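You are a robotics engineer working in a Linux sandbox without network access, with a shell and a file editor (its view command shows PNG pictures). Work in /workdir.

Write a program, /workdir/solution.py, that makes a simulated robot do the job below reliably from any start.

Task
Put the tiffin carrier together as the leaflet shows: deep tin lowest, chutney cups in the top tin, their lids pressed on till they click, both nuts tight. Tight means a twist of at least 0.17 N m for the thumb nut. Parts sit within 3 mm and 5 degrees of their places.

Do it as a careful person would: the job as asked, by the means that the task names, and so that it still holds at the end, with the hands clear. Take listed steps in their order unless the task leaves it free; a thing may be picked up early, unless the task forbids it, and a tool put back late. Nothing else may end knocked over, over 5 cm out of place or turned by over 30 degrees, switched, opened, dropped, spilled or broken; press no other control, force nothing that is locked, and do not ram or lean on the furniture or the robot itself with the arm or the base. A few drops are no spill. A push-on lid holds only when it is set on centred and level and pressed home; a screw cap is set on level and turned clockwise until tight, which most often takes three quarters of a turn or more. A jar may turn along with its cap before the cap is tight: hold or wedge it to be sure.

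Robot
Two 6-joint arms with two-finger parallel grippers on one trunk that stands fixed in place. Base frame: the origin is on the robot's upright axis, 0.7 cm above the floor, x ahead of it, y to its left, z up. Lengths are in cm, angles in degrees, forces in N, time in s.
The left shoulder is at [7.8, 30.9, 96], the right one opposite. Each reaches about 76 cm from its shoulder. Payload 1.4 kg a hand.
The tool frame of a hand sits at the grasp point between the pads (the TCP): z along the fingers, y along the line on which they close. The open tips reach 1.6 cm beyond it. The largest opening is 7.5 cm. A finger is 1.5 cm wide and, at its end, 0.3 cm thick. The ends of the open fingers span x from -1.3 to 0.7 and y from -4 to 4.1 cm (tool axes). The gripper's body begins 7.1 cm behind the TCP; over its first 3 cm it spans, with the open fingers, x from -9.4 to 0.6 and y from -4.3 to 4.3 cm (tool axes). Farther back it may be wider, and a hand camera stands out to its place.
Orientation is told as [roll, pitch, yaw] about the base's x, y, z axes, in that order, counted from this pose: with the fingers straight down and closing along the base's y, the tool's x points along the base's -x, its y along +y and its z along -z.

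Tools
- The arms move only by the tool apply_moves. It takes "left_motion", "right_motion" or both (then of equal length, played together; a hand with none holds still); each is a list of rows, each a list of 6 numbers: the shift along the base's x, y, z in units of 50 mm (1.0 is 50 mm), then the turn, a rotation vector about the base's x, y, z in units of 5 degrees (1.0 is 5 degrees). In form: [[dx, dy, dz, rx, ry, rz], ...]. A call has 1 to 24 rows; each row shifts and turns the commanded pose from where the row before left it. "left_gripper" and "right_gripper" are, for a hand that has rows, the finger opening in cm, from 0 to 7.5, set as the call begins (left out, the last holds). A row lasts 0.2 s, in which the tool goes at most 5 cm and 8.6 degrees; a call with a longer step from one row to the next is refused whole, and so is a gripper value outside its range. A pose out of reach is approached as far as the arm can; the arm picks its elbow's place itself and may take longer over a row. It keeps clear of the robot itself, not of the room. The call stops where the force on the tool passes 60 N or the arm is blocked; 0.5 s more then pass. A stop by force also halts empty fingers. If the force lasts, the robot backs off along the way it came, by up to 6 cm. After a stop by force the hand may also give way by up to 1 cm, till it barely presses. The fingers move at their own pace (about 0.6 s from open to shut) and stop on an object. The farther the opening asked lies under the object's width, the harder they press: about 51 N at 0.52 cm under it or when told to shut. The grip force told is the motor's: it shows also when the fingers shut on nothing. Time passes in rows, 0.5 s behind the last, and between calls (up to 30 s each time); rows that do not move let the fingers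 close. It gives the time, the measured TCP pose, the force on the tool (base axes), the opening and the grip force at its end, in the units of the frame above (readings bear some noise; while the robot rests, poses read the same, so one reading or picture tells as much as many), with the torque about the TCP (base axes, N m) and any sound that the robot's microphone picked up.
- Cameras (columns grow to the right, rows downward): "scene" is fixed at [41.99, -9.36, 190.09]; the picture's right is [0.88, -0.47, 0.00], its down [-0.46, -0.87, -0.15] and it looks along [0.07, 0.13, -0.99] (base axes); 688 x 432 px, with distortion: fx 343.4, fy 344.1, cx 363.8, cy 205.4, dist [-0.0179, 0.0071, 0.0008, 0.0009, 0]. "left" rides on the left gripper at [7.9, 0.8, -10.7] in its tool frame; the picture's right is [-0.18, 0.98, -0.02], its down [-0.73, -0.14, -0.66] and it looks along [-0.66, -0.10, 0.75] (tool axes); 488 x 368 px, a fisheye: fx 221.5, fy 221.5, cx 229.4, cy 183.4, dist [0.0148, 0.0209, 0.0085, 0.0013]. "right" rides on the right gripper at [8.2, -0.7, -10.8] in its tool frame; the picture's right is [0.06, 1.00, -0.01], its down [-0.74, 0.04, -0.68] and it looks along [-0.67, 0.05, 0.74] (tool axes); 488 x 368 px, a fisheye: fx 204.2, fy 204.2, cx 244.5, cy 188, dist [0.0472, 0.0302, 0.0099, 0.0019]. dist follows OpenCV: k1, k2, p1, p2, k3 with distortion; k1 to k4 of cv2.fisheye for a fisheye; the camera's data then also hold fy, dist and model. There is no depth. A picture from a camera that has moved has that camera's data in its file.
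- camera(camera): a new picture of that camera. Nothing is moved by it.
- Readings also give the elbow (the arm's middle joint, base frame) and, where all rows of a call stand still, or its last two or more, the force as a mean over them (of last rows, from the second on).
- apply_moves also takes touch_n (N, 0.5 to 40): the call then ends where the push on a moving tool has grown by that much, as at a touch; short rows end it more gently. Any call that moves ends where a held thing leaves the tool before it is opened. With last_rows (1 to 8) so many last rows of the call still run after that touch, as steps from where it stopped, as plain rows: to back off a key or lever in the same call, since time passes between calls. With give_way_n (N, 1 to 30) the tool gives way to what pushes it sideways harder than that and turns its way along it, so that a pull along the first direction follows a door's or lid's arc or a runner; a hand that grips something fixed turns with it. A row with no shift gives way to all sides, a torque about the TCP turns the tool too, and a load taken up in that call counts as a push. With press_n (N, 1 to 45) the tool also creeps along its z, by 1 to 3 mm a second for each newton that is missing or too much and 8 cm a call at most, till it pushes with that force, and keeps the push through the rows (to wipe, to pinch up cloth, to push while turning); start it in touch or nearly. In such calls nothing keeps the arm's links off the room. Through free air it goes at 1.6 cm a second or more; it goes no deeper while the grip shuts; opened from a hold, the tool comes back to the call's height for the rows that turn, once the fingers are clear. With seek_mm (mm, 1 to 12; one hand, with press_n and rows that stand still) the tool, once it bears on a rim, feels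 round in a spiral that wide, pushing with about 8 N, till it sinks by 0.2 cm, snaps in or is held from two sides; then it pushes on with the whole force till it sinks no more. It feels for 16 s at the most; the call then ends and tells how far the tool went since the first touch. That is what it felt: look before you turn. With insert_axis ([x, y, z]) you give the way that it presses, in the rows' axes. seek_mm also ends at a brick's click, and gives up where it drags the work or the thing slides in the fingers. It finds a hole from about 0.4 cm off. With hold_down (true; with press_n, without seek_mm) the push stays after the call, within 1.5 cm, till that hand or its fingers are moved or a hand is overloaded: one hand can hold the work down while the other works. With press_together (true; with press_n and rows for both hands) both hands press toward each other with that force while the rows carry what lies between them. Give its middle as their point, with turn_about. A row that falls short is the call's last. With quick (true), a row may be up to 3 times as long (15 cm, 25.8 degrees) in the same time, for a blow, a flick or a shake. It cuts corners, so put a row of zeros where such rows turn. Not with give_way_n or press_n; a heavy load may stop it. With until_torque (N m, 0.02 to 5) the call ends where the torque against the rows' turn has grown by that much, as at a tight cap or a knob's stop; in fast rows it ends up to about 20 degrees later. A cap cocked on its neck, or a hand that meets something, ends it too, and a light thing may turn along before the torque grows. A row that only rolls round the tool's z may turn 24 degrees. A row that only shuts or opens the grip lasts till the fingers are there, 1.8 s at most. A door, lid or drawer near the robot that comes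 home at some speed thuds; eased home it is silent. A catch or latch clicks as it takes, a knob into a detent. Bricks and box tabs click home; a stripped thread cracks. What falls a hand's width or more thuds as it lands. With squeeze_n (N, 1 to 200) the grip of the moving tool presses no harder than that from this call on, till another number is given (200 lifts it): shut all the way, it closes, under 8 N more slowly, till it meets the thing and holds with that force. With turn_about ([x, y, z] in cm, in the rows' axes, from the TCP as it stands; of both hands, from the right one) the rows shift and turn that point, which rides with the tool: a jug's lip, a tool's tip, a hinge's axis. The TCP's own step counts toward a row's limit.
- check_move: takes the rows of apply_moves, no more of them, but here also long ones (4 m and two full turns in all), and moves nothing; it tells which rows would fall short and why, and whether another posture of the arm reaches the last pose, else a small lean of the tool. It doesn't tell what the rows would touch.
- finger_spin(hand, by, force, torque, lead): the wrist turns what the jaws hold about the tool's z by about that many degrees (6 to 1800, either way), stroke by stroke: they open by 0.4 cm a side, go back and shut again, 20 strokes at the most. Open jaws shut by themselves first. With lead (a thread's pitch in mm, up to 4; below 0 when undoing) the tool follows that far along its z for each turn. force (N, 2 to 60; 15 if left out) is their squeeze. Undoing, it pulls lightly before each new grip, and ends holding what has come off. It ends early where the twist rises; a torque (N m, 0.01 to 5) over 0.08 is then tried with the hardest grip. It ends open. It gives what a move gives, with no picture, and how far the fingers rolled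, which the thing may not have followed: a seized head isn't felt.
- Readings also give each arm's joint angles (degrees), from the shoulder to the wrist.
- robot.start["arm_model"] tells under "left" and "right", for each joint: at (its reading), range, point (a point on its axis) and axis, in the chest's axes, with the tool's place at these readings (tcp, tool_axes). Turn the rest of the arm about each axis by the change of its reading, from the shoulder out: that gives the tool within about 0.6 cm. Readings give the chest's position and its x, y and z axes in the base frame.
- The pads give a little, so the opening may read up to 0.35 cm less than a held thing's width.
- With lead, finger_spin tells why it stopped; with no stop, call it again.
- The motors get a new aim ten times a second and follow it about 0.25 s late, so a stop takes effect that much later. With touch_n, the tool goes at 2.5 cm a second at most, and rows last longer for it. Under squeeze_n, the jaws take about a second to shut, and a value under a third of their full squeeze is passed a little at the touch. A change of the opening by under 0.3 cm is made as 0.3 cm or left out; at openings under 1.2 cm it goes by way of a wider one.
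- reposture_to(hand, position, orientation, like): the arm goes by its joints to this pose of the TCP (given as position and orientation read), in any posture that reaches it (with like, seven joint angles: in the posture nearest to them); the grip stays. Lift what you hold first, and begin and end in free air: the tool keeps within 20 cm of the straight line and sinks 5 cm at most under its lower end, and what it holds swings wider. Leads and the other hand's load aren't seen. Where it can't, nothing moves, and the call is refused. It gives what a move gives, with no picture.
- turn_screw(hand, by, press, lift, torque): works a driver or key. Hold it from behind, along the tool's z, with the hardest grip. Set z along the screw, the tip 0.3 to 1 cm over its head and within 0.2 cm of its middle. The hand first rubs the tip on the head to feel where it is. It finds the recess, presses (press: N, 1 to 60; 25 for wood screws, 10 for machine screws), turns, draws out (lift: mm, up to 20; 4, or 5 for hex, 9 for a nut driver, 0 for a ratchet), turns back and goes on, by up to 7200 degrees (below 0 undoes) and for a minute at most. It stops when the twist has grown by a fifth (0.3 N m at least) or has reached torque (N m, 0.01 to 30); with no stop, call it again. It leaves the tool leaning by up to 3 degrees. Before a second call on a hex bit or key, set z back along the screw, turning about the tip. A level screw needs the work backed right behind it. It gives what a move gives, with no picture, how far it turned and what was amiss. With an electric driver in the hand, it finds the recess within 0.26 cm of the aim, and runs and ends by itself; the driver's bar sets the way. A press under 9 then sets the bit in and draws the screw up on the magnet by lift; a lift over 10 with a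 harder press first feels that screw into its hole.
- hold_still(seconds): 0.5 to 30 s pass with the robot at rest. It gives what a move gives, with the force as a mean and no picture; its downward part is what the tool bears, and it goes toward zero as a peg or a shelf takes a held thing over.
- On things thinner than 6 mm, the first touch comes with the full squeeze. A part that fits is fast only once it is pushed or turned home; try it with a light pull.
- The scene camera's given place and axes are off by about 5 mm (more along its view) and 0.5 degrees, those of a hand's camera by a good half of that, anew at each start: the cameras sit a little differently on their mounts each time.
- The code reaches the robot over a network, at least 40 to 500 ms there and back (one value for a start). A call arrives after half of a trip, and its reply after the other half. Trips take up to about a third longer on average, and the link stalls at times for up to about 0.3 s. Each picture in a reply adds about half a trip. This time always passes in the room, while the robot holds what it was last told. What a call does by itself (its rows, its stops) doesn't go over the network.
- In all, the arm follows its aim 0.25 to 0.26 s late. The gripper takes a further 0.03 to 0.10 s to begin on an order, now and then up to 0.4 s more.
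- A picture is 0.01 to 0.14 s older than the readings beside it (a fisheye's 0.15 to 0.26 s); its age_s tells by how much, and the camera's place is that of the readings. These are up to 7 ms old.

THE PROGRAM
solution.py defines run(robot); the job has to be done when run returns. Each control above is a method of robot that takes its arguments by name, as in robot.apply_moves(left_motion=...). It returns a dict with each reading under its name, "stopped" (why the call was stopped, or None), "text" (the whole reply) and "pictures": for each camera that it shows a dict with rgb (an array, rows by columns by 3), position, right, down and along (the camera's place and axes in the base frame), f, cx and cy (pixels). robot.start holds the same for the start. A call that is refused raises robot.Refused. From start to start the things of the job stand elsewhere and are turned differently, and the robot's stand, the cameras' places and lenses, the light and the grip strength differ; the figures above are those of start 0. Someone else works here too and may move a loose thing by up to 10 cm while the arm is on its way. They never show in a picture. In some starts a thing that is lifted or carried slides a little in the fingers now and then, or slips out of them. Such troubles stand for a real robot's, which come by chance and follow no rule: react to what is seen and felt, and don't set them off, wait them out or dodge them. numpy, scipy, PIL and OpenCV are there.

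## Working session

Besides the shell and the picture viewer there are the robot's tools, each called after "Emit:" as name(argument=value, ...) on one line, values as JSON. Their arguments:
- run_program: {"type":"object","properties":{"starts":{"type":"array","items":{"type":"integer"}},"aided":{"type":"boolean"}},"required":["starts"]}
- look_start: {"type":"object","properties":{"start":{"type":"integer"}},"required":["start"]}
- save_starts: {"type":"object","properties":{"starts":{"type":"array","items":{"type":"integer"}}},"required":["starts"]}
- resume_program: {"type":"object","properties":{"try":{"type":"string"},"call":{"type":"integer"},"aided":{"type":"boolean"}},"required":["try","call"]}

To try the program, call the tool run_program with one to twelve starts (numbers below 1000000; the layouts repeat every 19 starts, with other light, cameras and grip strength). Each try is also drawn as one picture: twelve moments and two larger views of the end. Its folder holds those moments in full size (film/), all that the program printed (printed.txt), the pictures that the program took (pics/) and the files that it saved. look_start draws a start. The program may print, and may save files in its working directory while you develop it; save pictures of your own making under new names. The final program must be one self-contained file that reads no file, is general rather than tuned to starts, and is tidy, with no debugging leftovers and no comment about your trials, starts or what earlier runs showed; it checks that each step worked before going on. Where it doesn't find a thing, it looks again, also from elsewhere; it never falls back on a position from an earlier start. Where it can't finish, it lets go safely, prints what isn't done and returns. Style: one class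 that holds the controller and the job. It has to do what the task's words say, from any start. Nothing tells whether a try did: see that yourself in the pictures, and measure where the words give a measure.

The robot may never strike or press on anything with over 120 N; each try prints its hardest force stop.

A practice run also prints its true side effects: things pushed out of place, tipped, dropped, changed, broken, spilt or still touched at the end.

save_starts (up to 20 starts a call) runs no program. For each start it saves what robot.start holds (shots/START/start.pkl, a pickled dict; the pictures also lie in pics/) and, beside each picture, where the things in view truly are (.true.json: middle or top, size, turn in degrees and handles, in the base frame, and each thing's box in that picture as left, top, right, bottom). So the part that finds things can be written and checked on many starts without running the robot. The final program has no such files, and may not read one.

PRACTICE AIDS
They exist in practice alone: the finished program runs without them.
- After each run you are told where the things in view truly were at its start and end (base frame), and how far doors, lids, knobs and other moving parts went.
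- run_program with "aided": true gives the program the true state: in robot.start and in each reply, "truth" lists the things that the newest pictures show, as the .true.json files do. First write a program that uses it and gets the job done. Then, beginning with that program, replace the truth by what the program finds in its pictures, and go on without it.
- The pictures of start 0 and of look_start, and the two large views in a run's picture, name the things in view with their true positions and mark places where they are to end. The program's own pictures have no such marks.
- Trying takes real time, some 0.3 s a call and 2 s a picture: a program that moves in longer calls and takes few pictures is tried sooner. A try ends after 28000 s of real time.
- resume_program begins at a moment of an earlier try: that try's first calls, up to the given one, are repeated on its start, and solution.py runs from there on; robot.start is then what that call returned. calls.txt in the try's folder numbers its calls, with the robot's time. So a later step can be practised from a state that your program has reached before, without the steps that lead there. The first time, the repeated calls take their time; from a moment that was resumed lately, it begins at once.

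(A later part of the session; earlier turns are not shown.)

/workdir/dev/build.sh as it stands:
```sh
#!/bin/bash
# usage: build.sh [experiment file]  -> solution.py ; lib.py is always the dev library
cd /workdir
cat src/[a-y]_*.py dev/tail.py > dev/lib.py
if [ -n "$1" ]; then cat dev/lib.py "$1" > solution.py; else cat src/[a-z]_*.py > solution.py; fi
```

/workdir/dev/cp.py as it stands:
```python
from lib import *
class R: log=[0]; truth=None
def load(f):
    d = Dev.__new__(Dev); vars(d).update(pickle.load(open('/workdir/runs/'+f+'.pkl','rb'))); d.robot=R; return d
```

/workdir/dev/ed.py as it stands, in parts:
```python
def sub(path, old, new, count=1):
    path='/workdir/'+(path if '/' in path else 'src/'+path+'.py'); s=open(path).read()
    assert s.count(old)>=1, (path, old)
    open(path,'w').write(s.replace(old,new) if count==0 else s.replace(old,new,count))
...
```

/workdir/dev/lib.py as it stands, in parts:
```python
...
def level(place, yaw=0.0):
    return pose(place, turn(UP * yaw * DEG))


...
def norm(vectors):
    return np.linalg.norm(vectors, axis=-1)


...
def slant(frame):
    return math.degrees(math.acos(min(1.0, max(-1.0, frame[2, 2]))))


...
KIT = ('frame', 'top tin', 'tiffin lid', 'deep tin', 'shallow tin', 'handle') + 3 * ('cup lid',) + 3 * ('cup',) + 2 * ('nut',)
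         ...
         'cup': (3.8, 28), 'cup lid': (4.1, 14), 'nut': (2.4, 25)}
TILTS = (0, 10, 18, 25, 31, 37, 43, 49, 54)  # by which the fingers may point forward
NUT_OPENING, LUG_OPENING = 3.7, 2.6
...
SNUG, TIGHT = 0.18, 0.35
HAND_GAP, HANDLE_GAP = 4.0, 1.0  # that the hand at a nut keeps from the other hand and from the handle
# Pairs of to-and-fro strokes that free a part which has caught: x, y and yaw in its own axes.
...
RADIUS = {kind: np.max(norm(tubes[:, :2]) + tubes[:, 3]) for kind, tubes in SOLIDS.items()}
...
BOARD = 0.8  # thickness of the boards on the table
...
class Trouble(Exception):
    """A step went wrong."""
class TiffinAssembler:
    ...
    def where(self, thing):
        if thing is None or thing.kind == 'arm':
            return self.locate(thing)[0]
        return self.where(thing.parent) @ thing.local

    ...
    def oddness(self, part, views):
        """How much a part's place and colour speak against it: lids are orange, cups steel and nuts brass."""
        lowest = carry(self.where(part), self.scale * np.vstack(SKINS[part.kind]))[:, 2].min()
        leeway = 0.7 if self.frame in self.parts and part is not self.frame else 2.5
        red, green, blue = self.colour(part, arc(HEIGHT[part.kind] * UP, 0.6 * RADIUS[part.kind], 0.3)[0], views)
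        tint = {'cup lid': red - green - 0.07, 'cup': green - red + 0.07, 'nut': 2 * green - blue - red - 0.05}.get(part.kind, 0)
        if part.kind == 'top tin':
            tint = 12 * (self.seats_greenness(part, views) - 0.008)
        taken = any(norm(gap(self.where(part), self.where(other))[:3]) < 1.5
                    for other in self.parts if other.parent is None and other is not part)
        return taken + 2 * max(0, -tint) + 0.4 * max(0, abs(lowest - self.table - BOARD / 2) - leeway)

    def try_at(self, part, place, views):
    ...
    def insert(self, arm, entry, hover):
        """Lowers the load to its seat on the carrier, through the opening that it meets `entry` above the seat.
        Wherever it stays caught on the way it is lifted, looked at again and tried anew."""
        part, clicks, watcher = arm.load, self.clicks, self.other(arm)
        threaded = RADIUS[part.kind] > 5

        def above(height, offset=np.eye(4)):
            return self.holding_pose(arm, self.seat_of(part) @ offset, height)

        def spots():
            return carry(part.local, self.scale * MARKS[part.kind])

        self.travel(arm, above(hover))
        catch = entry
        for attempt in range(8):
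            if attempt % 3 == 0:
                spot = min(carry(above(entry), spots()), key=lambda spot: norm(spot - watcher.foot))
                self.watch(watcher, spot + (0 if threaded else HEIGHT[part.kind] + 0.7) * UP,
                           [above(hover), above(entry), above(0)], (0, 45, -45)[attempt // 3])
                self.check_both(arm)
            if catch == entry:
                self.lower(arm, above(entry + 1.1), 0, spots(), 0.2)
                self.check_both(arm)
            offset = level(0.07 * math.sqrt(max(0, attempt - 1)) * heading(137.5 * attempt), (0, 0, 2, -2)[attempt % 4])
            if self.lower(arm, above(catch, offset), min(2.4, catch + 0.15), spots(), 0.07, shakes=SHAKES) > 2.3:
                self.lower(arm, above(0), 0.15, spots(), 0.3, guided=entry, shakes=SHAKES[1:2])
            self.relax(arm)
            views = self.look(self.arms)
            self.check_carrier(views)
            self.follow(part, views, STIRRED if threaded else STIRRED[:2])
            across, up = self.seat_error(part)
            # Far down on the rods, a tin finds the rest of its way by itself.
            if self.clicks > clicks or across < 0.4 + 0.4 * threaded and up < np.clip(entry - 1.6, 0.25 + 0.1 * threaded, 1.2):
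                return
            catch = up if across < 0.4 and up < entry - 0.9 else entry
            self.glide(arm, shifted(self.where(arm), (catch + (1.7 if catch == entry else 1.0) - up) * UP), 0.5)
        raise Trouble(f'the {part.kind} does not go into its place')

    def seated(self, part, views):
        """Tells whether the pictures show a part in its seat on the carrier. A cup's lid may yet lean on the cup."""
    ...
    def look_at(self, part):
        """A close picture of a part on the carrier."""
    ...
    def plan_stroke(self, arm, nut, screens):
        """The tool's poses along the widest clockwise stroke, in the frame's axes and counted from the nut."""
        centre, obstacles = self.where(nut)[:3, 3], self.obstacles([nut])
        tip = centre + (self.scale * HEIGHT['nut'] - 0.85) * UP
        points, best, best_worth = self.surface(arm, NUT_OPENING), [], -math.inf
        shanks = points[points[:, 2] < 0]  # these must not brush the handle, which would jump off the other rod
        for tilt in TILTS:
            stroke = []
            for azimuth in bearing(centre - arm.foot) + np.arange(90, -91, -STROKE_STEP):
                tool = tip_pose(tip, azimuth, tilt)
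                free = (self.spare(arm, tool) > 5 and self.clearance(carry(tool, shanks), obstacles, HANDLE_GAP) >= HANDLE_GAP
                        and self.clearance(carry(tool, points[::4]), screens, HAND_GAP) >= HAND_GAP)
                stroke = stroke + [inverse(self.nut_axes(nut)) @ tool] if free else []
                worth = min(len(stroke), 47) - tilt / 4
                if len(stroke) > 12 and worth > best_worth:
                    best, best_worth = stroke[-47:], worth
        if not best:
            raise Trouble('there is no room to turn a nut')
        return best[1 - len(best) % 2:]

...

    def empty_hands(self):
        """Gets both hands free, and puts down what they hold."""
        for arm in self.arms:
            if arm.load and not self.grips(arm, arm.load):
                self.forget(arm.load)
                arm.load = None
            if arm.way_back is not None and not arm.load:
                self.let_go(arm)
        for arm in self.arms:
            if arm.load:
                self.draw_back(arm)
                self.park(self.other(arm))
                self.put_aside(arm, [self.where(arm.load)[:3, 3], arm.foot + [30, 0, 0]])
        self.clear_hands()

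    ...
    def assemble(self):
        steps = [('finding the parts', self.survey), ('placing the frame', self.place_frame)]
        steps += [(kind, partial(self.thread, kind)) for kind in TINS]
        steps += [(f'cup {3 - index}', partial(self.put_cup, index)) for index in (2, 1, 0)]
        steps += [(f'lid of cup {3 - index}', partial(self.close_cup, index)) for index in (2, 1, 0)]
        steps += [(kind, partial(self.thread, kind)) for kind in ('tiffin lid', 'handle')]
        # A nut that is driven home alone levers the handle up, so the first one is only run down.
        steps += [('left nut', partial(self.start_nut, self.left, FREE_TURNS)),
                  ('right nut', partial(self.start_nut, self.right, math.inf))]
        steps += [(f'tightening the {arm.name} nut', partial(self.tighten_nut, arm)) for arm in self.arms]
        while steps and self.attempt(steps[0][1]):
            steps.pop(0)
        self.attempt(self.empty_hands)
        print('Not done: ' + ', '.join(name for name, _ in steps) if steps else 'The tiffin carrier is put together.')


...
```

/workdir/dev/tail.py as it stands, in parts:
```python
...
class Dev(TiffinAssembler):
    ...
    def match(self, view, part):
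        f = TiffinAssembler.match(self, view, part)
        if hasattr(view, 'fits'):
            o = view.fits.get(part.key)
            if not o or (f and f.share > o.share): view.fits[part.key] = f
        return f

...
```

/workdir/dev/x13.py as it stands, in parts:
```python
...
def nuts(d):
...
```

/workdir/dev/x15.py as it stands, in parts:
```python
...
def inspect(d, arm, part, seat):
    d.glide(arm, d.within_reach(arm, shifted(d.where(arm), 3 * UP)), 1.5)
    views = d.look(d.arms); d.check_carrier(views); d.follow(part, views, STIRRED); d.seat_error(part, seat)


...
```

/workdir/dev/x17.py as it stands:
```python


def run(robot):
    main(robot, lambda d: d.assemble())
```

```bash
cd /workdir && cat src/e_motion.py src/f_grasp.py; cat dev/ed.py
```

```text
    # ------------------------------------------------------------ moving

    def read_arm(self, arm, reply):
        angles = np.array(reply[arm.name + '_joint angles'])[arm.turning]
        # What the arm's error model leaves out changes as the arm moves.
        kept = math.exp(-norm(angles - arm.angles) / 40)
        self.mean[arm.drift] *= kept
        self.covariance[arm.drift] *= kept
        self.covariance[:, arm.drift] *= kept
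        self.covariance[arm.drift, arm.drift] += (1 - kept ** 2) * DRIFT ** 2
        rotation = Rotation.from_euler('xyz', reply[arm.name + '_orientation'], degrees=True).as_matrix()
        arm.angles, arm.reading = angles, pose(reply[arm.name + '_position'], rotation @ FINGERS_DOWN)
        arm.width, arm.grip = reply[arm.name + '_width'], reply[arm.name + '_grip_force']
        arm.force, arm.moment = np.array(reply[arm.name + '_ft_force']), np.array(reply[arm.name + '_moment'])

    def reading_for(self, arm, tool):
        """What the arm reads when its tool truly has this pose."""
        reading = tool
        for _ in range(2):
            reading = reading @ inverse(self.true_tool(arm, joint_angles(arm, reading)[0], reading)[0]) @ tool
        return reading

    def spare(self, arm, tool):
        """How many degrees the tightest joint has to spare at this true pose of the tool."""
        foot = pose(arm.shoulder)
        angles, stretch = joint_angles(arm, foot @ nudge(-self.mean[arm.foot_error]) @ inverse(foot) @ tool)
        angles = angles - self.mean[arm.joint_error[:6]]
        return min(stretch, np.min(angles - arm.limits[:, 0]), np.min(arm.limits[:, 1] - angles))

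    def send(self, arm, aims, pace=4.5, rest=0, **options):
        """Leads the commanded pose through the aims, by at most `pace` cm a row, and rests some rows."""
        rows = []
        for aim in aims:
            step = gap(arm.aim, aim)
            count = max(1, math.ceil(max(norm(step[:3]) / pace, norm(step[3:]) / DEG / min(8, 4 * pace))))
            rows += [list(np.r_[step[:3], step[3:] / DEG] / 5 / count)] * count
            arm.aim = aim
        self.rested = not aims and not options
        rows += [[0.0] * 6] * rest
        for first in range(0, len(rows), 24):
            reply = self.robot.apply_moves(**{arm.name + '_motion': rows[first:first + 24]}, **options)
            for each in self.arms:
                self.read_arm(each, reply)
            self.clicks += any(sound in (reply.get('heard') or '') for sound in ('snap', 'click'))
            arm.astray |= 'out of reach' in reply['text']
            if reply['stopped']:
                arm.aim, arm.astray = arm.reading, True
                raise Trouble(reply['stopped'])

    def aim_anew(self, arm):
        """After a stop or a move out of reach, the commanded pose is known only roughly. In free air, this sets it."""
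        if arm.astray:
            arm.aim, arm.astray, self.rested = arm.reading, False, False
            orientation = Rotation.from_matrix(arm.aim[:3, :3] @ FINGERS_DOWN).as_euler('xyz', degrees=True)
            self.read_arm(arm, self.robot.reposture_to(hand=arm.name, position=arm.aim[:3, 3].tolist(),
                                                       orientation=orientation.tolist(), like=np.insert(arm.angles, 2, 0).tolist()))

    def set_fingers(self, arm, opening, **options):
        if opening != arm.opening or options:
            arm.opening = opening
            self.send(arm, [], rest=1, **{arm.name + '_gripper': opening}, **options)

    def surface(self, arm, width, spacing=0.5):
        key = round(width, 1), spacing
        if key not in arm.surfaces:
            blocks = hand_blocks(key[0], arm.mount)
            arm.surfaces[key] = np.vstack([block_surface(block, spacing * (1 if k < 6 else 1.8))
                                           for k, block in enumerate(blocks)])
        return arm.surfaces[key]

    def obstacles(self, ignore=()):
        return [obstacle(self.where(part), self.scale * SOLIDS[part.kind]) for part in self.parts if part not in ignore]

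    def surroundings(self, arm):
        """All that a moving arm has to keep clear of: the parts, the table and the other arm."""
        other = self.other(arm)
        elbow, wrist = forward(other, other.angles)[1][2:4]
        along = unit(wrist - elbow)
        forearm = pose(elbow, turn(unit(np.cross(UP, along)) * math.acos(along[2])))
        return self.obstacles([arm.load]) + [
            obstacle(np.eye(4), np.array([(0, 0, 0, 200, self.table - 9, self.table + BOARD)])),
            obstacle(self.where(other), hand_tubes(other.width, other.mount)),
            obstacle(forearm, np.array([(0, 0, 0, 5.0, -4, other.lower)]))]

    def ground(self, points):
        """The height of the table or of a board under each point."""
        return self.table + BOARD * (on_grid(self.wood, points) > 0)

    def clearance(self, points, obstacles, enough=3.0):
        """How far the points keep from the obstacles, as far as that is less than enough."""
        low, high = points.min(0), points.max(0)
        for to_part, tubes, centre, radius in obstacles:
            if norm(centre - centre.clip(low, high)) < radius + enough:
                near = points[norm(points - centre) < radius + enough]
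                if len(near):
                    enough = min(enough, distance_to(carry(to_part, near), tubes).min())
        return enough

    def body(self, arm, spacing=0.5):
        """Points on the hand and on what it holds, in the tool's axes."""
        points = self.surface(arm, max(arm.width, arm.opening), spacing)
        if arm.load:
            points = np.vstack([points, carry(arm.load.local, self.scale * np.vstack(SKINS[arm.load.kind]))])
        return points

    def within_reach(self, arm, tool, spare=2.5):
        """The pose, drawn in toward the shoulder as far as the arm needs."""
        for _ in range(40):
            if self.spare(arm, tool) > spare:
                return tool
            tool = shifted(tool, 0.5 * unit((arm.foot - tool[:3, 3]) * [1, 1, 0]))
        return None

    def route(self, arm, target, height):
        """Poses that rise to a height, poses that swing over by the joints, and poses that sink to the target."""
        start = self.where(arm)
        spare = min(2.5, self.spare(arm, start) - 1, self.spare(arm, target) - 1)
        rise, sink = ([end] + [self.within_reach(arm, shifted(end, (z - end[2, 3]) * UP), spare)
                               for z in np.arange(height, end[2, 3] + 0.1, -1.5)[::-1]] for end in (start, target))
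        if any(step is None for step in rise + sink):
            return None
        first, last = rise[-1], sink[-1]
        ends = [joint_angles(arm, end)[0] for end in (first, last)]
        swing = []
        count = 2 + int(max(norm(gap(first, last)[:3]) / 1.5, np.abs(ends[1] - ends[0]).max() / 3))
        for share in np.linspace(0, 1, count)[1:-1]:
            step = forward(arm, ends[0] + share * (ends[1] - ends[0]))[0]
            step[2, 3] = first[2, 3] + share * (last[2, 3] - first[2, 3])
            swing.append(self.within_reach(arm, step, spare))
        return None if any(step is None for step in swing) else (rise, [first] + swing + [last], sink[::-1])

    def find_path(self, arm, target, margin=2.5):
        """The lowest path to the target that keeps the hand and its load clear of everything, or None."""
        obstacles, points, start = self.surroundings(arm), self.body(arm, 0.8), self.where(arm)
        if norm(gap(start, target) * [1, 1, 1, 20, 20, 20]) < 1.5:
            return [target]

        def clear(steps, needed):
            return all(self.clearance(carry(step, points), obstacles, needed) >= needed for step in steps)

        least = 0.6 * min(self.clearance(carry(end, points), obstacles) for end in (start, target))
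        for height in np.arange(min(start[2, 3], target[2, 3]), self.table + 36, 1.5):
            legs = self.route(arm, target, height)
            if legs and clear(legs[1], margin) and clear(legs[0] + legs[2], least):
                return [step for leg in legs if len(leg) > 1 for step in leg[2:-1:2] + 2 * leg[-1:]][:-1]
        return None

    def travel(self, arm, target):
        self.aim_anew(arm)
        path = self.find_path(arm, target) or self.find_path(arm, target, 1.2)
        if path is None:
            raise Trouble(f'the {arm.name} arm finds no free path')
        self.send(arm, [self.reading_for(arm, step) for step in path])

    def glide(self, arm, target, pace=1.0, rest=0):
        """Moves straight to a pose nearby, keeping the command's present lead on the tool."""
        self.send(arm, [advanced(arm.aim, gap(self.where(arm), target))], pace, rest)

    def home_in(self, arm, target, within=0.12):
        """Corrects the command until the fingertips are at the target."""
        for _ in range(8):
            tool = self.where(arm)
            if norm(carry(tool, FINGERTIP) - carry(target, FINGERTIP)) < within:
                break
            self.send(arm, [advanced(arm.aim, 0.6 * gap(tool, target))], 1.0)

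    def relax(self, arm):
        """Takes the strain off the arm."""
        self.send(arm, [arm.reading])

    def shake(self, arm, strokes):
        """Eases the push on a load that has caught, and slides it to and fro."""
        load, base = self.where(arm.load), shifted(arm.aim, 0.5 * UP)
        self.send(arm, [load @ level([side * x, side * y, 0], side * yaw) @ inverse(load) @ base
                        for x, y, yaw in strokes for side in (1, 1, -1, -1)] + [base], 0.4)

    def lower(self, arm, touch, depth, spots, within, guided=-0.2, way=UP, shakes=()):
        """Steps down to the pose where a touch may come and on by `depth`, or until the hand bears on something
        that the shakes do not free it from. It passes that pose only with the spots, given in the tool's axes,
        in line; below `guided` they are given some play. Returns the depth reached."""
        least_lag, waits, shakes = math.inf, 0, list(shakes)
        for _ in range(90):
            tool = self.where(arm)
            height, lag = tool[2, 3] - touch[2, 3], arm.reading[2, 3] - arm.aim[2, 3]
            least_lag = min(least_lag, lag)
            if shakes and height > 0.3 - depth and lag > least_lag + 1.1:
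                self.shake(arm, shakes.pop(0))
                continue
            if height < 0.05 - depth or lag > least_lag + 1.25:
                break
            in_line = shifted(touch, height * way)
            miss = norm((carry(tool, spots) - carry(in_line, spots))[:, :2]).max()
            step = 0.45 * gap(tool, in_line) * (lag < least_lag + 0.85) * max(0.0, 1 - 0.12 * (height < guided) / miss)
            if step.any() and -0.1 < height and miss > within * (1 + waits / 8) + 0.1 * max(0, height - 0.5):
                waits += 1
            else:
                step[:3] -= way * np.clip(0.35 * height, 0.2, 0.9 if lag < least_lag + 0.7 else 0.3)
            self.send(arm, [advanced(arm.aim, step)])
        return -height

    def draw_back(self, arm):
        """Leaves the thing that the hand has reached for, the way it came."""
        if arm.way_back is not None:
            way, arm.way_back = arm.way_back, None
            self.glide(arm, shifted(self.where(arm), way), 0.6, rest=1)

    def park(self, arm):
        corner = hand_pose([22, -50 * arm.mirror, 100], -40 * arm.mirror, 0)
        if norm(gap(self.where(arm), corner)[:3]) > 4:
            self.travel(arm, corner)

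    def clear_hands(self):
        for arm in sorted(self.arms, key=lambda arm: -self.where(arm)[2, 3]):
            self.park(arm)
            self.set_fingers(arm, 7.5)

    def watch(self, arm, middle, avoid=(), side=0):
        """Brings a free hand's camera close to a point, clear of the other hand at the poses to avoid.
        It would rather look from `side` degrees around that point."""
        other, spots = self.other(arm), middle + 2 * np.vstack([np.eye(3), -np.eye(3), np.zeros((3, 3))])
        screens = [obstacle(tool, hand_tubes(3, other.mount)) for tool in avoid]
        obstacles = self.surroundings(arm)
        self.set_fingers(arm, 7.5)
        points, own = self.body(arm, 1.2), hand_tubes(arm.width, arm.mount)[:-2]
        radial, options = bearing(middle - arm.foot), []
        for around, aside, tilt, dip, distance in itertools.product(
                (-45, -20, 0, 20, 45), (-35, 0, 35), (0, 15, 30, 45), (25, 40, 55), (16, 19, 22, 26, 30, 35)):
            tool = hand_pose([0, 0, 0], radial + around + aside, tilt)
            eye = middle + distance * (math.sin(dip * DEG) * UP - math.cos(dip * DEG) * heading(radial + around))
            tool = shifted(tool, eye - carry(tool, arm.mount[:3, 3]))
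            sights = unit(carry(inverse(tool @ arm.mount), spots))
            if sights[:, 2].min() > 0.5 and sights[:, 1].min() > -0.6:
                options.append((distance + (0.05 + 0.003 * abs(side)) * abs(around - side) + 0.03 * abs(aside) + 0.1 * abs(dip - 40), eye, tool))
        best = None
        for cost, eye, tool in sorted(options, key=lambda option: option[0]):
            if best and cost > best[0]:
                break
            hand = carry(tool, points)
            if self.spare(arm, tool) > 5 and self.clearance(hand, obstacles) >= 3 and self.clearance(hand, screens, 6) >= 6:
                unseen = hidden(carry(inverse(tool), spots), arm.mount[:3, 3], own)
                for to_tool, tubes, _, _ in screens:
                    unseen |= hidden(carry(to_tool, spots), carry(to_tool, eye), tubes)
                cost += 25 * unseen.mean()
                if (best is None or cost < best[0]) and self.find_path(arm, tool):
                    best = cost, tool
        if best:
            self.travel(arm, best[1])

    # ------------------------------------------------------------ grasping

    def grasps(self, kind):
        """The ways to hold a part: the tool's pose in the part's axes, and the opening to come with."""
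        scale, top = self.scale, self.scale * HEIGHT[kind]

        def grasp(tip, azimuth, tilt, opening, lean=0.0):
            return Record(tool=tip_pose(tip, azimuth, tilt, lean), opening=opening, cost=(tilt / 40) ** 2 + (lean / 30) ** 2)

        if kind in TINS:
            return [grasp(5.72 * scale * heading(around) + (top - 1.9) * UP + (tilt / 36 - 0.7) * heading(around + side),
                          around + side, tilt, 2.0)
                    for around in range(0, 360, 10) if abs(wrapped(around, 180)) > 25
                    for side in (90, -90) for tilt in TILTS]
        if kind == 'frame':
            return [grasp(SPAN * scale * heading(around) + (top - 3.2) * UP + 0.3 * heading(around + side), around + side, tilt, 2.5)
                    for around in (0, 180) for side in (60, 75, 90, 105, 120, -60, -75, -90, -105, -120) for tilt in TILTS[3:7]]
        if kind == 'handle':
            # The bar is square: it is held by two faces or by two edges, and turns in the fingers otherwise.
            return [grasp((HANDLE.bar_level * scale - math.cos(lean * DEG)) * UP + math.sin(lean * DEG) * heading(azimuth + 90),
                          azimuth, tilt, 4.0, lean)
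                    for azimuth in (0, 180) for tilt in (-15,) + TILTS[:-1] for lean in (-41, 0, 41)]
        depth, opening = {'tiffin lid': (1.3, 4.0), 'cup': (0.8, 5.4), 'cup lid': (0.58, 5.4), 'nut': (0.9, 4.0)}[kind]
        return [grasp((top - depth) * UP, azimuth, tilt, opening) for azimuth in range(0, 360, 15) for tilt in TILTS]

    def ease(self, arm, tool, opening, obstacles, rise, caution=1.0):
        """What it costs to bring the hand to a pose from `rise` above it; infinite if it cannot be done."""
        spare = min(self.spare(arm, tool), self.spare(arm, shifted(tool, rise * UP)))
        if spare < 4 * caution:
            return math.inf
        points = carry(tool, self.surface(arm, opening))
        room = self.clearance(points, obstacles, 1.5)
        low = points[points[:, 2] < self.table + BOARD]
        scrape = np.max(self.ground(low) - low[:, 2], initial=0)
        return math.inf if room < 0.25 * caution else 4 / spare + 0.8 / room + 5 * max(0.0, scrape - 0.2)

    def choose_grasp(self, part, place, goals, rise):
        """The best arm, grasp and goal to take a part from a place straight to one of the goals, or None."""
        obstacles, best = self.obstacles([part]), None
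        for arm in self.arms:
            known = {}

            def ease(tool, opening, rise):
                key = (rise, *np.round(tool[:3].ravel(), 2))
                if key not in known:
                    known[key] = self.ease(arm, tool, opening, obstacles, rise)
                return known[key]

            for grasp in sorted(self.grasps(part.kind), key=lambda grasp: grasp.cost):
                if best and grasp.cost + 1.1 > best.cost:
                    break
                cost = grasp.cost + ease(place @ grasp.tool, grasp.opening, 5)
                for goal in goals if cost < math.inf else ():
                    total = cost + ease(goal @ grasp.tool, self.scale * GRIPS[part.kind][0] + RELEASE, rise)
                    if total < (best.cost if best else math.inf):
                        best = Record(part=part, arm=arm, grasp=grasp, goal=goal, cost=total)
        return best

def sub(path, old, new, count=1):
    path='/workdir/'+(path if '/' in path else 'src/'+path+'.py'); s=open(path).read()
    assert s.count(old)>=1, (path, old)
    open(path,'w').write(s.replace(old,new) if count==0 else s.replace(old,new,count))
def between(path, a, b, new):
    path='/workdir/'+(path if '/' in path else 'src/'+path+'.py'); s=open(path).read(); i=s.index(a); j=s.index(b,i+1) if b else len(s)
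    open(path,'w').write(s[:i]+new+s[j:])
```

```bash
cd /workdir/dev && export OMP_NUM_THREADS=1 && cat t55.py && python3 t55.py nut 030 | cut -c1-200 | head -60; cat t61.py
```

```text
# true offsets of cup lids / nuts at each seat_error inside insert
import pickle,sys,re,glob,numpy as np
np.set_printoptions(precision=2,suppress=True)
def nums(s): return [float(x) for x in re.findall(r'-?\d+\.?\d*(?:e[-+]\d+)?',s)]
kind=sys.argv[1]
for f in sorted(sum([glob.glob(f'/workdir/runs/{r}_*') for r in sys.argv[2:]],[])):
    L=pickle.load(open(f+'/log.pkl','rb')); low=None; sh=0
    for l in open(f+'/out.txt'):
        m=re.match(r'\[(\d+)\] +(.*)',l)
        if not m: continue
        s=m[2]; i=int(m[1])
        if s.startswith('shake'): sh+=1
        if s.startswith('lower'): n=nums(s); low=n if n[1]>0 else None; shs=sh; sh=0
        if s.startswith('seat error '+kind+' [') and low:
            se=nums(s[s.index('['):])
            T=[t for j in (i-1,i) for t in L[j][2].get('truth',[])]
            if kind=='cup lid':
                lids=[t for t in T if t['name']=='cup lid' and t['centre'][2]>82]; cups=[np.array(t['centre']) for t in T if t['name']=='chutney cup']
                arm=[h for h in('left','right') if 3.5<L[i-2][2][h+'_width']<4.6][0]; p=np.array(L[i-2][2][arm+'_position'])
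                t=min(lids,key=lambda t:np.linalg.norm(p[:2]-t['centre'][:2])); c=min(cups,key=lambda c:np.linalg.norm(c-t['centre'])); o=t['centre']-c
            else:
                fr=[t for t in T if t['name']=='tiffin frame'][0]; arm=[h for h in('left','right') if 1.9<L[i-2][2][h+'_width']<2.7][0]; p=np.array(L[i-2][2][arm+'_position'])
                t=min([t for t in T if t['name']=='thumb nut'],key=lambda t:np.linalg.norm(p-t['centre'])); o=np.array([t['centre'][2]-t['size'][2]/2-fr['centre'][2]-fr['size'][2]/2])
            print(f[-11:].replace('_start','/'),i,'sh%d low %.2f'%(shs,low[0]),'est %.2f %.2f'%tuple(se[:2]),'true',o,t['tilt']); low=None
030/57 1329 sh0 low 0.55 est 0.13 0.07 true [-0.2] 0
030/57 1574 sh0 low 0.58 est 0.13 0.07 true [-0.2] 0
030/63 1360 sh2 low 0.48 est 0.14 0.16 true [-0.2] 0
030/63 1576 sh0 low 0.45 est 0.08 0.09 true [-0.2] 0
030/65 1281 sh2 low 0.51 est 0.05 0.12 true [-0.1] 0
030/65 1494 sh3 low 0.21 est 0.07 0.38 true [0.] 0
030/65 1527 sh3 low 0.35 est 0.27 0.24 true [-0.1] 0
030/67 1212 sh3 low 0.38 est 0.18 0.25 true [0.] 1
030/67 1317 sh0 low 0.69 est 0.11 -0.05 true [-0.3] 0
030/67 1578 sh3 low 0.40 est 0.23 0.26 true [0.] 1
030/67 1607 sh1 low 0.70 est 0.08 -0.03 true [-0.3] 0
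030/68 1245 sh0 low 0.58 est 0.17 0.08 true [-0.2] 0
030/68 1491 sh1 low 0.59 est 0.02 0.08 true [-0.2] 0
030/70 1243 sh0 low 0.50 est 0.04 0.13 true [-0.15] 0
030/70 1449 sh0 low 0.57 est 0.09 0.11 true [-0.15] 0
030/73 1195 sh0 low 0.56 est 0.25 0.13 true [-0.15] 0
030/73 1398 sh0 low 0.54 est 0.42 0.04 true [-0.15] 0
030/73 1421 sh0 low 0.48 est 0.50 0.12 true [-0.05] 6
030/73 1452 sh2 low 0.76 est 0.41 -0.20 true [-0.35] 5
030/73 1488 sh2 low 0.86 est 0.44 -0.27 true [-0.45] 5
030/73 1514 sh1 low 0.79 est 0.40 -0.25 true [-0.45] 4
030/74 1752 sh0 low 0.71 est 0.29 -0.06 true [-0.25] 0
030/74 2010 sh3 low 0.34 est 0.20 0.29 true [0.05] 1
030/74 2044 sh3 low 0.57 est 0.15 0.03 true [-0.25] 0
030/75 1350 sh0 low 0.48 est 0.11 0.15 true [-0.2] 0
030/75 1554 sh0 low 0.61 est 0.09 0.15 true [-0.2] 0
from cp import *
import lib
for run in ('030_start65','030_start63','030_start57','030_start70','030_start68','029_start39'):
    d=load(run+'/cp_15'); self=d; print(run,d.where(d.frame)[:3,3],round(bearing(d.where(d.frame)[:3,0])),round(d.scale,3))
    for arm in d.arms:
        nut=d.nearest('nut',d.rod(arm,0)); holder=d.other(arm); t=time.time()
        for g in (0.5,0.8,1.0):
            lib.HANDLE_GAP=g; s=TiffinAssembler.plan_stroke(d,arm,nut,[]); print('  ',g,3*len(s)-3,'t%.0f'%(180-slant(s[0])),end='')
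        h=d.plan_hold(holder,[obstacle(d.nut_axes(nut)@tool,hand_tubes(NUT_OPENING,arm.mount)) for tool in s[::6]])
        keep=holder.angles,holder.reading; holder.reading=d.reading_for(holder,d.where(d.frame)@h); holder.angles=joint_angles(holder,holder.reading)[0]
        s=TiffinAssembler.plan_stroke(d,arm,nut,d.surroundings(arm)[-2:]); holder.angles,holder.reading=keep
        print(' | hold tilt %.0f z %.1f az %.0f'%(180-slant(h),h[2,3],wrapped(bearing(h[:3,2]),180)),'->',3*len(s)-3,'t%.0f'%(180-slant(s[0])),'%.1fs'%(time.time()-t))
```

```bash
cd /workdir/dev && export OMP_NUM_THREADS=1 && cat > e.py <<'EOF'
from ed import *
sub('h_handle', """            # Far down on the rods, a tin finds the rest of its way by itself.
            if self.clicks > clicks or across < 0.4 + 0.4 * threaded and up < np.clip(entry - 1.6, 0.25 + 0.1 * threaded, 1.2):
                return
""", """            if self.clicks > clicks or across < most_across and least_up < up < most_up:
                return
""")
sub('h_handle', """        threaded = RADIUS[part.kind] > 5

        def above""", """        threaded = RADIUS[part.kind] > 5
        # Far down on the rods, a tin finds the rest of its way by itself.
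        most_across, least_up, most_up = ENTERED.get(part.kind, (0.8, -9, np.clip(entry - 1.6, 0.35, 1.2)))

        def above""")
sub('h_handle', "level(0.07 * math.sqrt", "level(0.09 * math.sqrt")
sub('b_shapes', """TILTS = (""", """# How far from its seat a small part may seem once it has gone in: sideways, at the lowest and at the highest.
ENTERED = {'cup': (0.5, -9, 0.25), 'cup lid': (0.7, -9, 0.25), 'nut': (0.45, -0.18, 0.19)}
TILTS = (""")
sub('b_shapes', "HAND_GAP, HANDLE_GAP = 4.0, 1.0", "HAND_GAP, HANDLE_GAP = 4.0, 0.9")
sub('j_screw', "- tilt / 4", "- tilt / 3")
sub('g_survey', """        return taken + 2 * max(0, -tint) + 0.4 * max(0, abs(lowest - self.table - BOARD / 2) - leeway)
""", """        afloat, toppled = abs(lowest - self.table - BOARD / 2) - leeway, slant(self.where(part)) - 53
        return taken + 2 * max(0, -tint) + 0.4 * max(0, afloat) + 0.02 * max(0, toppled)
""")
sub('k_job', """    def empty_hands(self):""", """    def inspect(self):
        \"\"\"Makes sure that the handle lies over both rods, under both nuts.\"\"\"
        for nut in self.kit[-2:]:
            views = self.look_at(nut)
            for part in (self.kit[KIT.index('handle')], nut):
                if not self.seated(part, views):
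                    raise Trouble(f'the {part.kind} does not sit right')

    def empty_hands(self):""")
sub('k_job', """        while steps and""", """        steps += [('the last check', self.inspect)]
        while steps and""")
EOF
python3 e.py && cd .. && bash dev/build.sh dev/x17.py && cp dev/lib.py dev/libs/lib031.py && cd dev && python3 t61.py 2>&1 | tail -20
```

```text
030_start65 [44.13 -0.2  72.76] 91 0.989
   0.5 126 t37   0.8 120 t49   1.0 102 t54 | hold tilt 57 z 6.0 az 0 -> 102 t54 3.7s
   0.5 120 t31   0.8 108 t43   1.0 102 t54 | hold tilt 75 z 9.1 az -0 -> 102 t54 3.5s
030_start63 [46.31  6.94 72.79] 95 0.961
   0.5 120 t37   0.8 102 t54   1.0 90 t54 | hold tilt 75 z 8.9 az 0 -> 90 t54 3.6s
   0.5 120 t31   0.8 108 t37   1.0 108 t49 | hold tilt 65 z 9.0 az -0 -> 108 t49 2.5s
030_start57 [50.9  -3.49 73.22] 84 1.012
   0.5 102 t43   0.8 90 t43   1.0 90 t54 | hold tilt 57 z 9.6 az 0 -> 90 t54 1.9s
   0.5 114 t31   0.8 108 t43   1.0 102 t54 | hold tilt 65 z 6.0 az -0 -> 102 t54 3.2s
030_start70 [43.69 -0.84 73.54] 86 0.97
   0.5 114 t37   0.8 102 t54   1.0 84 t54 | hold tilt 65 z 9.1 az 0 -> 84 t54 3.4s
   0.5 132 t25   0.8 120 t37   1.0 114 t43 | hold tilt 65 z 9.1 az -0 -> 114 t43 3.4s
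030_start68 [48.71 -1.7  73.54] 84 1.007
   0.5 102 t31   0.8 96 t43   1.0 96 t54 | hold tilt 57 z 9.6 az 0 -> 96 t54 2.5s
   0.5 120 t31   0.8 114 t49   1.0 108 t54 | hold tilt 75 z 9.3 az -0 -> 108 t54 3.0s
029_start39 [ 50.46 -10.84  73.44] 80 1.0
   0.5 90 t43   0.8 90 t54   1.0 84 t54 | hold tilt 57 z 9.5 az -0 -> 84 t54 1.4s
   0.5 114 t37   0.8 102 t49   1.0 90 t54 | hold tilt 75 z 9.2 az 0 -> 90 t54 3.5s
```

Emit:
resume_program(try="030_start70", call=1177, aided=true)

```text
start 70: the program ran to its end; ended at 2471 s after 1002 calls; force stops 0; side effects: none; picture: runs/031_start70/film.png
truly, at the start (base frame, cm): tiffin frame middle [50.9, 2.0, 81.1], turned -92.0 degrees; deep tiffin tin middle [49.5, 23.1, 76.8], turned -158.0 degrees; shallow tiffin tin middle [51.6, 35.8, 76.0], turned 17.0 degrees; top tiffin tin middle [63.8, 18.1, 76.6], turned -57.0 degrees; tiffin lid middle [66.8, 32.4, 75.3], turned -57.0 degrees; tiffin handle middle [57.5, -26.0, 76.6], turned 75.0 degrees; chutney cup middle [37.4, -27.4, 75.7], turned 13.0 degrees; chutney cup middle [42.2, -15.5, 75.7], turned -97.0 degrees; chutney cup middle [40.7, -4.0, 74.8], turned 127.0 degrees; cup lid middle [50.9, -15.3, 74.6], turned 121.0 degrees; cup lid middle [46.7, -19.9, 74.6], turned 155.0 degrees; cup lid middle [37.4, -37.6, 73.8], turned 3.0 degrees; thumb nut middle [43.5, 9.5, 74.0], turned -65.0 degrees; thumb nut middle [35.8, -15.7, 74.9], turned -151.0 degrees; cup board middle [47.4, -22.3, 73.8], turned -102.0 degrees; tin board middle [58.2, 26.8, 73.7], turned -102.0 degrees
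truly, at the end (base frame, cm): tiffin frame middle [44.3, -1.8, 81.1], turned -92.0 degrees; deep tiffin tin middle [44.3, -1.7, 77.0], turned 88.0 degrees; shallow tiffin tin middle [44.3, -1.7, 81.2], turned -92.0 degrees; top tiffin tin middle [44.3, -1.8, 85.2], turned -92.0 degrees; tiffin lid middle [44.4, -1.7, 88.3], turned -92.0 degrees; tiffin handle middle [44.4, -1.7, 90.3], turned 88.0 degrees; thumb nut middle [44.1, -8.5, 88.8], turned -101.0 degrees; thumb nut middle [44.6, 5.0, 88.8], turned 50.0 degrees
truly, parts that move: brown carton back top flap turns from 90 (shut) to 0 (open) degrees: 0 at the start, 0 to 0 on the way, 0 at the end; brown carton back wall turns from 90 (shut) to 0 (open) degrees: 178 at the start, 178 to 178 on the way, 178 at the end; brown carton back bottom flap turns from 90 (shut) to 0 (open) degrees: 0 at the start, 0 to 0 on the way, 0 at the end
t 0.1
[1000] CHECKPOINT 18
[1000] STEP 19 empty_hands [] t=2466
[1002] CHECKPOINT 19
The tiffin carrier is put together.
[1002] real 4324 s, cpu 68 s
```

```bash
cd /workdir && grep -E "STEP|Setback|!!|FIND|LUGS|Error|Not done|held|stroke|seat error" runs/031_start70/out.txt | cut -c1-190
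```

```text
[0] STEP 14 start_nut ['left', 4.0] t=1184
[63]   seat error nut [0.07 0.13] z/s 15.83
[70]   seat error nut [0.1  0.15] z/s 15.85
[70]   seat error nut [0.1  0.15] z/s 15.85
[73]   plan stroke 108 tilt 49
[94]   held right tilt 65 z 9.2
[94]   plan stroke 108 tilt 54
[99]   seat error nut [0.12 0.11] z/s 15.80
[99]   seat error nut [0.12 0.11] z/s 15.80
[220] STEP 15 start_nut ['right', inf] t=1496
[282]   seat error nut [0.07 0.07] z/s 15.77
[289]   seat error nut [0.04 0.17] z/s 15.87
[289]   seat error nut [0.04 0.17] z/s 15.87
[292]   plan stroke 90 tilt 54
[314]   held left tilt 57 z 6.0
[314]   plan stroke 90 tilt 54
[319]   seat error nut [0.06 0.1 ] z/s 15.81
[319]   seat error nut [0.06 0.1 ] z/s 15.81
[464]   stroke 4.00 24 [0.03 0.01 0.13 0.1  0.04 0.12 0.01 0.06] w 2.3
[479]   stroke 4.20 24 [0.09 0.12 0.07 0.12 0.04 0.03 0.03 0.06] w 2.35
[494]   stroke 4.40 24 [0.06 0.07 0.12 0.03 0.07 0.05 0.05 0.11] w 2.27
[510]   stroke 4.60 24 [0.08 0.03 0.08 0.03 0.02 0.14 0.12 0.04] w 2.35
[525]   stroke 4.80 24 [0.12 0.01 0.07 0.03 0.08 0.07 0.07 0.07] w 2.32
[541]   stroke 5.00 24 [0.02 0.08 0.04 0.01 0.11 0.12 0.06 0.01] w 2.32
[556]   stroke 5.20 24 [0.02 0.06 0.04 0.06 0.09 0.13 0.08 0.06] w 2.35
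[572]   stroke 5.40 24 [ 0.06  0.1   0.07  0.12 -0.01 -0.04  0.05  0.1 ] w 2.3
[588]   stroke 5.60 24 [ 0.12 -0.   -0.02  0.03  0.07 -0.03  0.1  -0.05] w 2.35
[604]   stroke 5.80 24 [0.03 0.12 0.04 0.09 0.06 0.06 0.07 0.12] w 2.27
[619]   stroke 6.00 24 [0.06 0.03 0.06 0.03 0.04 0.07 0.   0.06] w 2.35
[634]   stroke 6.20 24 [0.07 0.02 0.05 0.01 0.04 0.12 0.07 0.08] w 2.3
[650]   stroke 6.40 24 [0.03 0.11 0.08 0.09 0.06 0.08 0.11 0.07] w 2.35
[680]   stroke 6.60 30 [0.16 0.18 0.19 0.2  0.19 0.18 0.21 0.12 0.2  0.18 0.22 0.21 0.2  0.24 0.25 0.2  0.26 0.26 0.3  0.19 0.22 0.37] w 2.32
[698]   stroke 6.85 10 [0.26 0.28 0.24 0.33 0.33 0.32 0.35 0.32] w 2.32
[709] STEP 16 tighten_nut ['left'] t=2104
[714]   plan stroke 108 tilt 49
[738]   held right tilt 75 z 9.0
[738]   plan stroke 108 tilt 49
[743]   seat error nut [ 0.1  -0.26] z/s 15.42
[743]   seat error nut [ 0.1  -0.26] z/s 15.42
[764]   stroke 4.20 30 [0.04 0.05 0.12 0.05 0.04 0.11 0.07 0.04 0.12 0.13] w 2.32
[781]   stroke 4.45 30 [-0.01  0.14  0.01  0.12  0.08  0.06  0.08  0.08  0.1   0.05] w 2.32
[798]   stroke 4.70 31 [0.07 0.04 0.08 0.2  0.07 0.1  0.02 0.11 0.13 0.02 0.09] w 2.32
[815]   stroke 4.96 30 [0.09 0.05 0.09 0.06 0.09 0.1  0.1  0.09 0.1  0.09] w 2.32
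[831]   stroke 5.21 30 [ 0.11  0.09  0.08 -0.07  0.07  0.04  0.09  0.14  0.1   0.15] w 2.32
[849]   stroke 5.46 32 [ 0.05 -0.03  0.16  0.04  0.07  0.2   0.21  0.05  0.09  0.1   0.16  0.11] w 2.3
[867]   stroke 5.72 32 [0.06 0.05 0.09 0.09 0.13 0.19 0.06 0.1  0.08 0.09 0.18 0.1 ] w 2.32
[885]   stroke 5.99 32 [0.09 0.09 0.09 0.04 0.15 0.11 0.06 0.13 0.14 0.21 0.24 0.13] w 2.35
[901]   stroke 6.26 26 [0.11 0.11 0.1  0.13 0.29 0.14 0.17 0.1  0.84 0.7 ] w 2.35
[912] STEP 17 tighten_nut ['right'] t=2348
[917]   plan stroke 114 tilt 43
[943]   held left tilt 76 z 9.1
[943]   plan stroke 108 tilt 43
[948]   seat error nut [ 0.16 -0.59] z/s 15.09
[948]   seat error nut [ 0.16 -0.59] z/s 15.09
[976]   stroke 6.93 18 [0.42 0.28 0.21 0.22 0.33 0.42 0.29 0.31 0.24 0.3  0.26 0.28 0.28 0.29 0.29 0.43] w 2.3
[987] STEP 18 inspect [] t=2435
[995]   seat error handle [0.14 0.09] z/s 14.91
[995]   seat error handle [0.14 0.09] z/s 14.91
[995]   seat error nut [ 0.03 -0.51] z/s 15.18
[995]   seat error nut [ 0.03 -0.51] z/s 15.18
[999]   seat error handle [0.12 0.07] z/s 14.87
[999]   seat error handle [0.12 0.07] z/s 14.87
[999]   seat error nut [ 0.04 -0.42] z/s 15.26
[999]   seat error nut [ 0.04 -0.42] z/s 15.26
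[1000] STEP 19 empty_hands [] t=2466
```

```bash
cd /workdir/dev && export OMP_NUM_THREADS=1 && cat tr.py && cat > t62.py <<'EOF'
# true nut yaw change per felt stroke
import pickle,sys,re,glob,numpy as np
def nums(s): return [float(x) for x in re.findall(r'-?\d+\.?\d*',s)]
for f in sorted(sum([glob.glob(f'/workdir/runs/{r}*') for r in sys.argv[1:]],[])):
    L=pickle.load(open(f+'/log.pkl','rb')); print(f)
    for l in open(f+'/out.txt'):
        m=re.match(r'\[(\d+)\] +stroke (\S+) (\d+) \[(.*)',l)
        if 'STEP 1' in l and 'nut' in l: print(l.strip()[:50])
        if not m: continue
        i=int(m[1]); tw=nums(m[4].split(']')[0])
        if np.mean(sorted(tw)[-2:])<0.2: continue
        arm=[k.split('_')[0] for k in L[i][1] if 'motion' in k][0]; p=np.array(L[i][2][arm+'_position'])
        def nut(js):
            for j in js:
                T=L[j][2].get('truth') if L[j][0]=='camera' else None
                ns=[t for t in T or [] if t['name']=='thumb nut' and np.linalg.norm(p-t['centre'])<5]; fr=[t for t in T or [] if t['name']=='tiffin frame']
                if ns and fr: return ns[0]['yaw']-fr[0]['yaw']
        a,b=nut(range(i,0,-1)),nut(range(i,len(L)))
        print('  ',m[2],'cmd',3*int(m[3]),'true',None if b is None else (a-b+90)%360-90,' '.join('%.0f'%(100*t) for t in tw))
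EOF
python3 t62.py 031 030 029 | cut -c1-150
```

```text
import pickle,sys
L=pickle.load(open(f'/workdir/runs/{sys.argv[1]}/log.pkl','rb')); names=sys.argv[2].split(','); a=int(sys.argv[3]) if sys.argv[3:] else 0; b=int(sys.argv[4]) if sys.argv[4:] else 99999
last=None
for i,(n,kw,rep) in enumerate(L):
    if n=='camera' and a<=i<=b:
        o=' | '.join('%s %s y%d t%d'%(t['name'][-6:],t['centre'],t['yaw'],t['tilt']) for t in rep['truth'] if any(k in t['name'] for k in names) and t['centre'][2]>80)
        if o!=last: print(i,o)
        last=o
/workdir/runs/029_start39
[1772] STEP 14 start_nut ['left', 4.0] t=1978
[2010] STEP 15 start_nut ['right', inf] t=2371
   5.70 cmd 120 true 115.0 8 8 3 6 6 2 5 11 21 18 22 19 17 16 36 32 49 36
[2343] STEP 16 tighten_nut ['left'] t=2901
   5.47 cmd 84 true 82.0 16 13 8 20 7 10 16 14 32 19 34 17
   5.70 cmd 63 true 48.0 14 23 9 20 13 15 16 65 71
[2661] STEP 17 tighten_nut ['right'] t=3335
/workdir/runs/029_start40
[1723] STEP 14 start_nut ['left', 4.0] t=1888
[1956] STEP 15 start_nut ['right', inf] t=2262
   5.27 cmd 138 true 129.0 -5 2 8 5 9 6 7 7 16 14 16 14 15 28 28 20 28 28
   5.65 cmd 30 true 12.0 18 9 34 25 43 42
[2502] STEP 16 tighten_nut ['left'] t=3005
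   5.26 cmd 39 true 29.0 10 15 8 38 44
[2664] STEP 17 tighten_nut ['right'] t=3213
   5.73 cmd 42 true 3.0 64 34 45 34 25 23 9 31 43 64
/workdir/runs/029_start41
[1311] STEP 14 start_nut ['left', 4.0] t=1434
[1517] STEP 15 start_nut ['right', inf] t=1767
   6.31 cmd 120 true 114.0 -3 7 3 13 11 6 16 22 17 21 23 32 26 25 26 22 19 28 32 28 38 35
[1930] STEP 16 tighten_nut ['left'] t=2363
   4.50 cmd 111 true 106.0 12 4 8 6 7 12 10 2 8 19 11 22 19 19 15
   4.81 cmd 33 true 25.0 33 14 30 29 50 29 27
[2046] STEP 17 tighten_nut ['right'] t=2515
   6.64 cmd 18 true 12.0 34 33 38 38
/workdir/runs/029_start42
[2286] STEP 14 start_nut ['left', 4.0] t=2184
[2508] STEP 15 start_nut ['right', inf] t=2502
   6.00 cmd 108 true 100.0 1 6 3 0 7 12 14 12 15 15 32 30 37 37
[2872] STEP 16 tighten_nut ['left'] t=3000
   5.95 cmd 12 true 2.0 42 55
[3045] STEP 17 tighten_nut ['right'] t=3211
   6.30 cmd 33 true 2.0 35 19 13 31 29 49 52
/workdir/runs/029_start47
[2237] STEP 14 start_nut ['left', 4.0] t=2078
[2540] STEP 15 start_nut ['right', inf] t=2500
   5.00 cmd 78 true 72.0 8 6 9 18 13 15 24 21 24 27 42 30 46 31
[2868] STEP 16 tighten_nut ['left'] t=2937
   4.46 cmd 93 true 92.0 -0 -1 6 4 5 7 12 18 22 7 8
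   4.72 cmd 90 true 88.0 8 5 14 13 13 15 16 12 29 27 28 13
   4.97 cmd 54 true 47.0 22 12 10 23 19 42 16 30 56 58
[2990] STEP 17 tighten_nut ['right'] t=3086
   5.22 cmd 12 true 1.0 47 44
/workdir/runs/029_start50
[2230] STEP 14 start_nut ['left', 4.0] t=2108
[2442] STEP 15 start_nut ['right', inf] t=2432
   7.32 cmd 87 true 85.0 13 7 6 10 11 13 19 9 17 28 17
   7.57 cmd 42 true 38.0 25 21 31 25 22 25 22 29 32 33 40 31
[3040] STEP 16 tighten_nut ['left'] t=3231
   5.50 cmd 126 true 120.0 6 11 4 5 6 20 19 13 14 15 18 25 20 23 21 21 23 21 30 25 32 21 36 41
[3220] STEP 17 tighten_nut ['right'] t=3456
   7.68 cmd 12 true 5.0 46 41
/workdir/runs/029_start52
[1915] STEP 14 start_nut ['left', 4.0] t=1891
[2173] STEP 15 start_nut ['right', inf] t=2266
   7.02 cmd 51 true 38.0 24 15 26 31 27 26 27 26 32 29 44 30 36
[2582] STEP 16 tighten_nut ['left'] t=2827
   6.43 cmd 87 true 74.0 6 11 9 12 16 24 16 30 15 23 28 41 38
[2832] STEP 17 tighten_nut ['right'] t=3125
/workdir/runs/029_start53
[2235] STEP 14 start_nut ['left', 4.0] t=2324
[2456] STEP 15 start_nut ['right', inf] t=2671
   5.33 cmd 84 true 82.0 0 12 7 17 16 10 17 27 22 28 39 41
[2775] STEP 16 tighten_nut ['left'] t=3171
   5.12 cmd 72 true 65.0 9 9 12 16 9 26 12 19 38 48
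[2917] STEP 17 tighten_nut ['right'] t=3361
   5.57 cmd 42 true 32.0 31 16 18 20 37 33 45 48
/workdir/runs/030_start57
[1202] STEP 14 start_nut ['left', 4.0] t=1539
[1516] STEP 15 start_nut ['right', inf] t=2040
   6.86 cmd 93 true 78.0 12 16 9 14 16 16 27 19 17 20 23 31 31 47 45
[1964] STEP 16 tighten_nut ['left'] t=2752
   4.62 cmd 96 true 80.0 13 7 4 14 10 23 18 14 26 18 29 26 24 27 48 37
[2106] STEP 17 tighten_nut ['right'] t=2964
   7.12 cmd 12 true 0.0 39 42
/workdir/runs/030_start63
[1293] STEP 14 start_nut ['left', 4.0] t=1637
[1516] STEP 15 start_nut ['right', inf] t=2019
   7.20 cmd 99 true 97.0 9 14 17 18 11 7 18 14 15 17 18 28 13
   7.47 cmd 33 true 19.0 18 12 18 47 44
[1965] STEP 16 tighten_nut ['left'] t=2739
   6.74 cmd 45 true 10.0 9 24 37 29 29 20 16 39 55
[2295] STEP 17 tighten_nut ['right'] t=3221
/workdir/runs/030_start65
[1216] STEP 14 start_nut ['left', 4.0] t=1428
[1418] STEP 15 start_nut ['right', inf] t=1769
   7.02 cmd 105 true 102.0 8 9 8 5 10 16 11 24 15 27 30 21 26 30 28 26 28
[1886] STEP 16 tighten_nut ['left'] t=2477
/workdir/runs/030_start67
[1143] STEP 14 start_nut ['left', 4.0] t=1203
[1505] STEP 15 start_nut ['right', inf] t=1714
   5.10 cmd 66 true 63.0 10 12 13 13 21 21 24 36 28 28 30 30
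[1861] STEP 16 tighten_nut ['left'] t=2222
/workdir/runs/030_start68
[1182] STEP 14 start_nut ['left', 4.0] t=1255
[1423] STEP 15 start_nut ['right', inf] t=1609
   6.04 cmd 102 true 89.0 9 7 0 6 7 11 19 14 23 29 17 31 33 44 31 38
[1834] STEP 16 tighten_nut ['left'] t=2174
   4.20 cmd 93 true 79.0 9 4 0 11 7 3 4 22 9 18 15
   4.46 cmd 36 true 23.0 19 21 25 28 36 28 24 32 38 48
[1919] STEP 17 tighten_nut ['right'] t=2283
   6.33 cmd 57 true 15.0 19 22 20 3 26 20 22 25 30 18 32 40 37
/workdir/runs/030_start70
[1177] STEP 14 start_nut ['left', 4.0] t=1184
[1386] STEP 15 start_nut ['right', inf] t=1495
   6.31 cmd 132 true 130.0 7 5 7 5 4 8 11 8 20 13 10 16 14 22 18 26 26 21
   6.68 cmd 21 true 19.0 32 32 28 28 32
[1780] STEP 16 tighten_nut ['left'] t=2033
   5.70 cmd 102 true 102.0 5 11 9 9 9 19 7 24 21 11 5 25 16 7
   6.28 cmd 60 true 53.0 10 12 22 25 18 17 17 26 60 52
[2029] STEP 17 tighten_nut ['right'] t=2336
/workdir/runs/030_start73
[1132] STEP 14 start_nut ['left', 4.0] t=1360
[1339] STEP 15 start_nut ['right', inf] t=1709
/workdir/runs/030_start74
[1695] STEP 14 start_nut ['left', 4.0] t=2259
[1938] STEP 15 start_nut ['right', inf] t=2679
/workdir/runs/030_start75
[1289] STEP 14 start_nut ['left', 4.0] t=1477
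[1491] STEP 15 start_nut ['right', inf] t=1800
   9.40 cmd 120 true 113.0 7 8 10 9 10 10 6 13 16 21 18 38 25 40 35 43 33 32
[2098] STEP 16 tighten_nut ['left'] t=2651
   6.12 cmd 129 true 126.0 10 10 15 11 19 17 5 21 21 8 14 8 10 15 13 28 14
   6.47 cmd 12 true 1.0 41 46
[2355] STEP 17 tighten_nut ['right'] t=2986
   9.73 cmd 69 true 55.0 16 31 20 17 21 24 11 22 28 25 37 22 28 41 42
/workdir/runs/031_start70
[0] STEP 14 start_nut ['left', 4.0] t=1184
[220] STEP 15 start_nut ['right', inf] t=1496
   6.60 cmd 90 true 90.0 16 18 19 20 19 18 21 12 20 18 22 21 20 24 25 20 26 26 30 19 22 37
   6.85 cmd 30 true 29.0 26 28 24 33 33 32 35 32
[709] STEP 16 tighten_nut ['left'] t=2104
   5.46 cmd 96 true 94.0 5 -3 16 4 7 20 21 5 9 10 16 11
   5.99 cmd 96 true 94.0 9 9 9 4 15 11 6 13 14 21 24 13
   6.26 cmd 78 true 65.0 11 11 10 13 29 14 17 10 84 70
[912] STEP 17 tighten_nut ['right'] t=2348
   6.93 cmd 54 true 51.0 42 28 21 22 33 42 29 31 24 30 26 28 28 29 29 43
```

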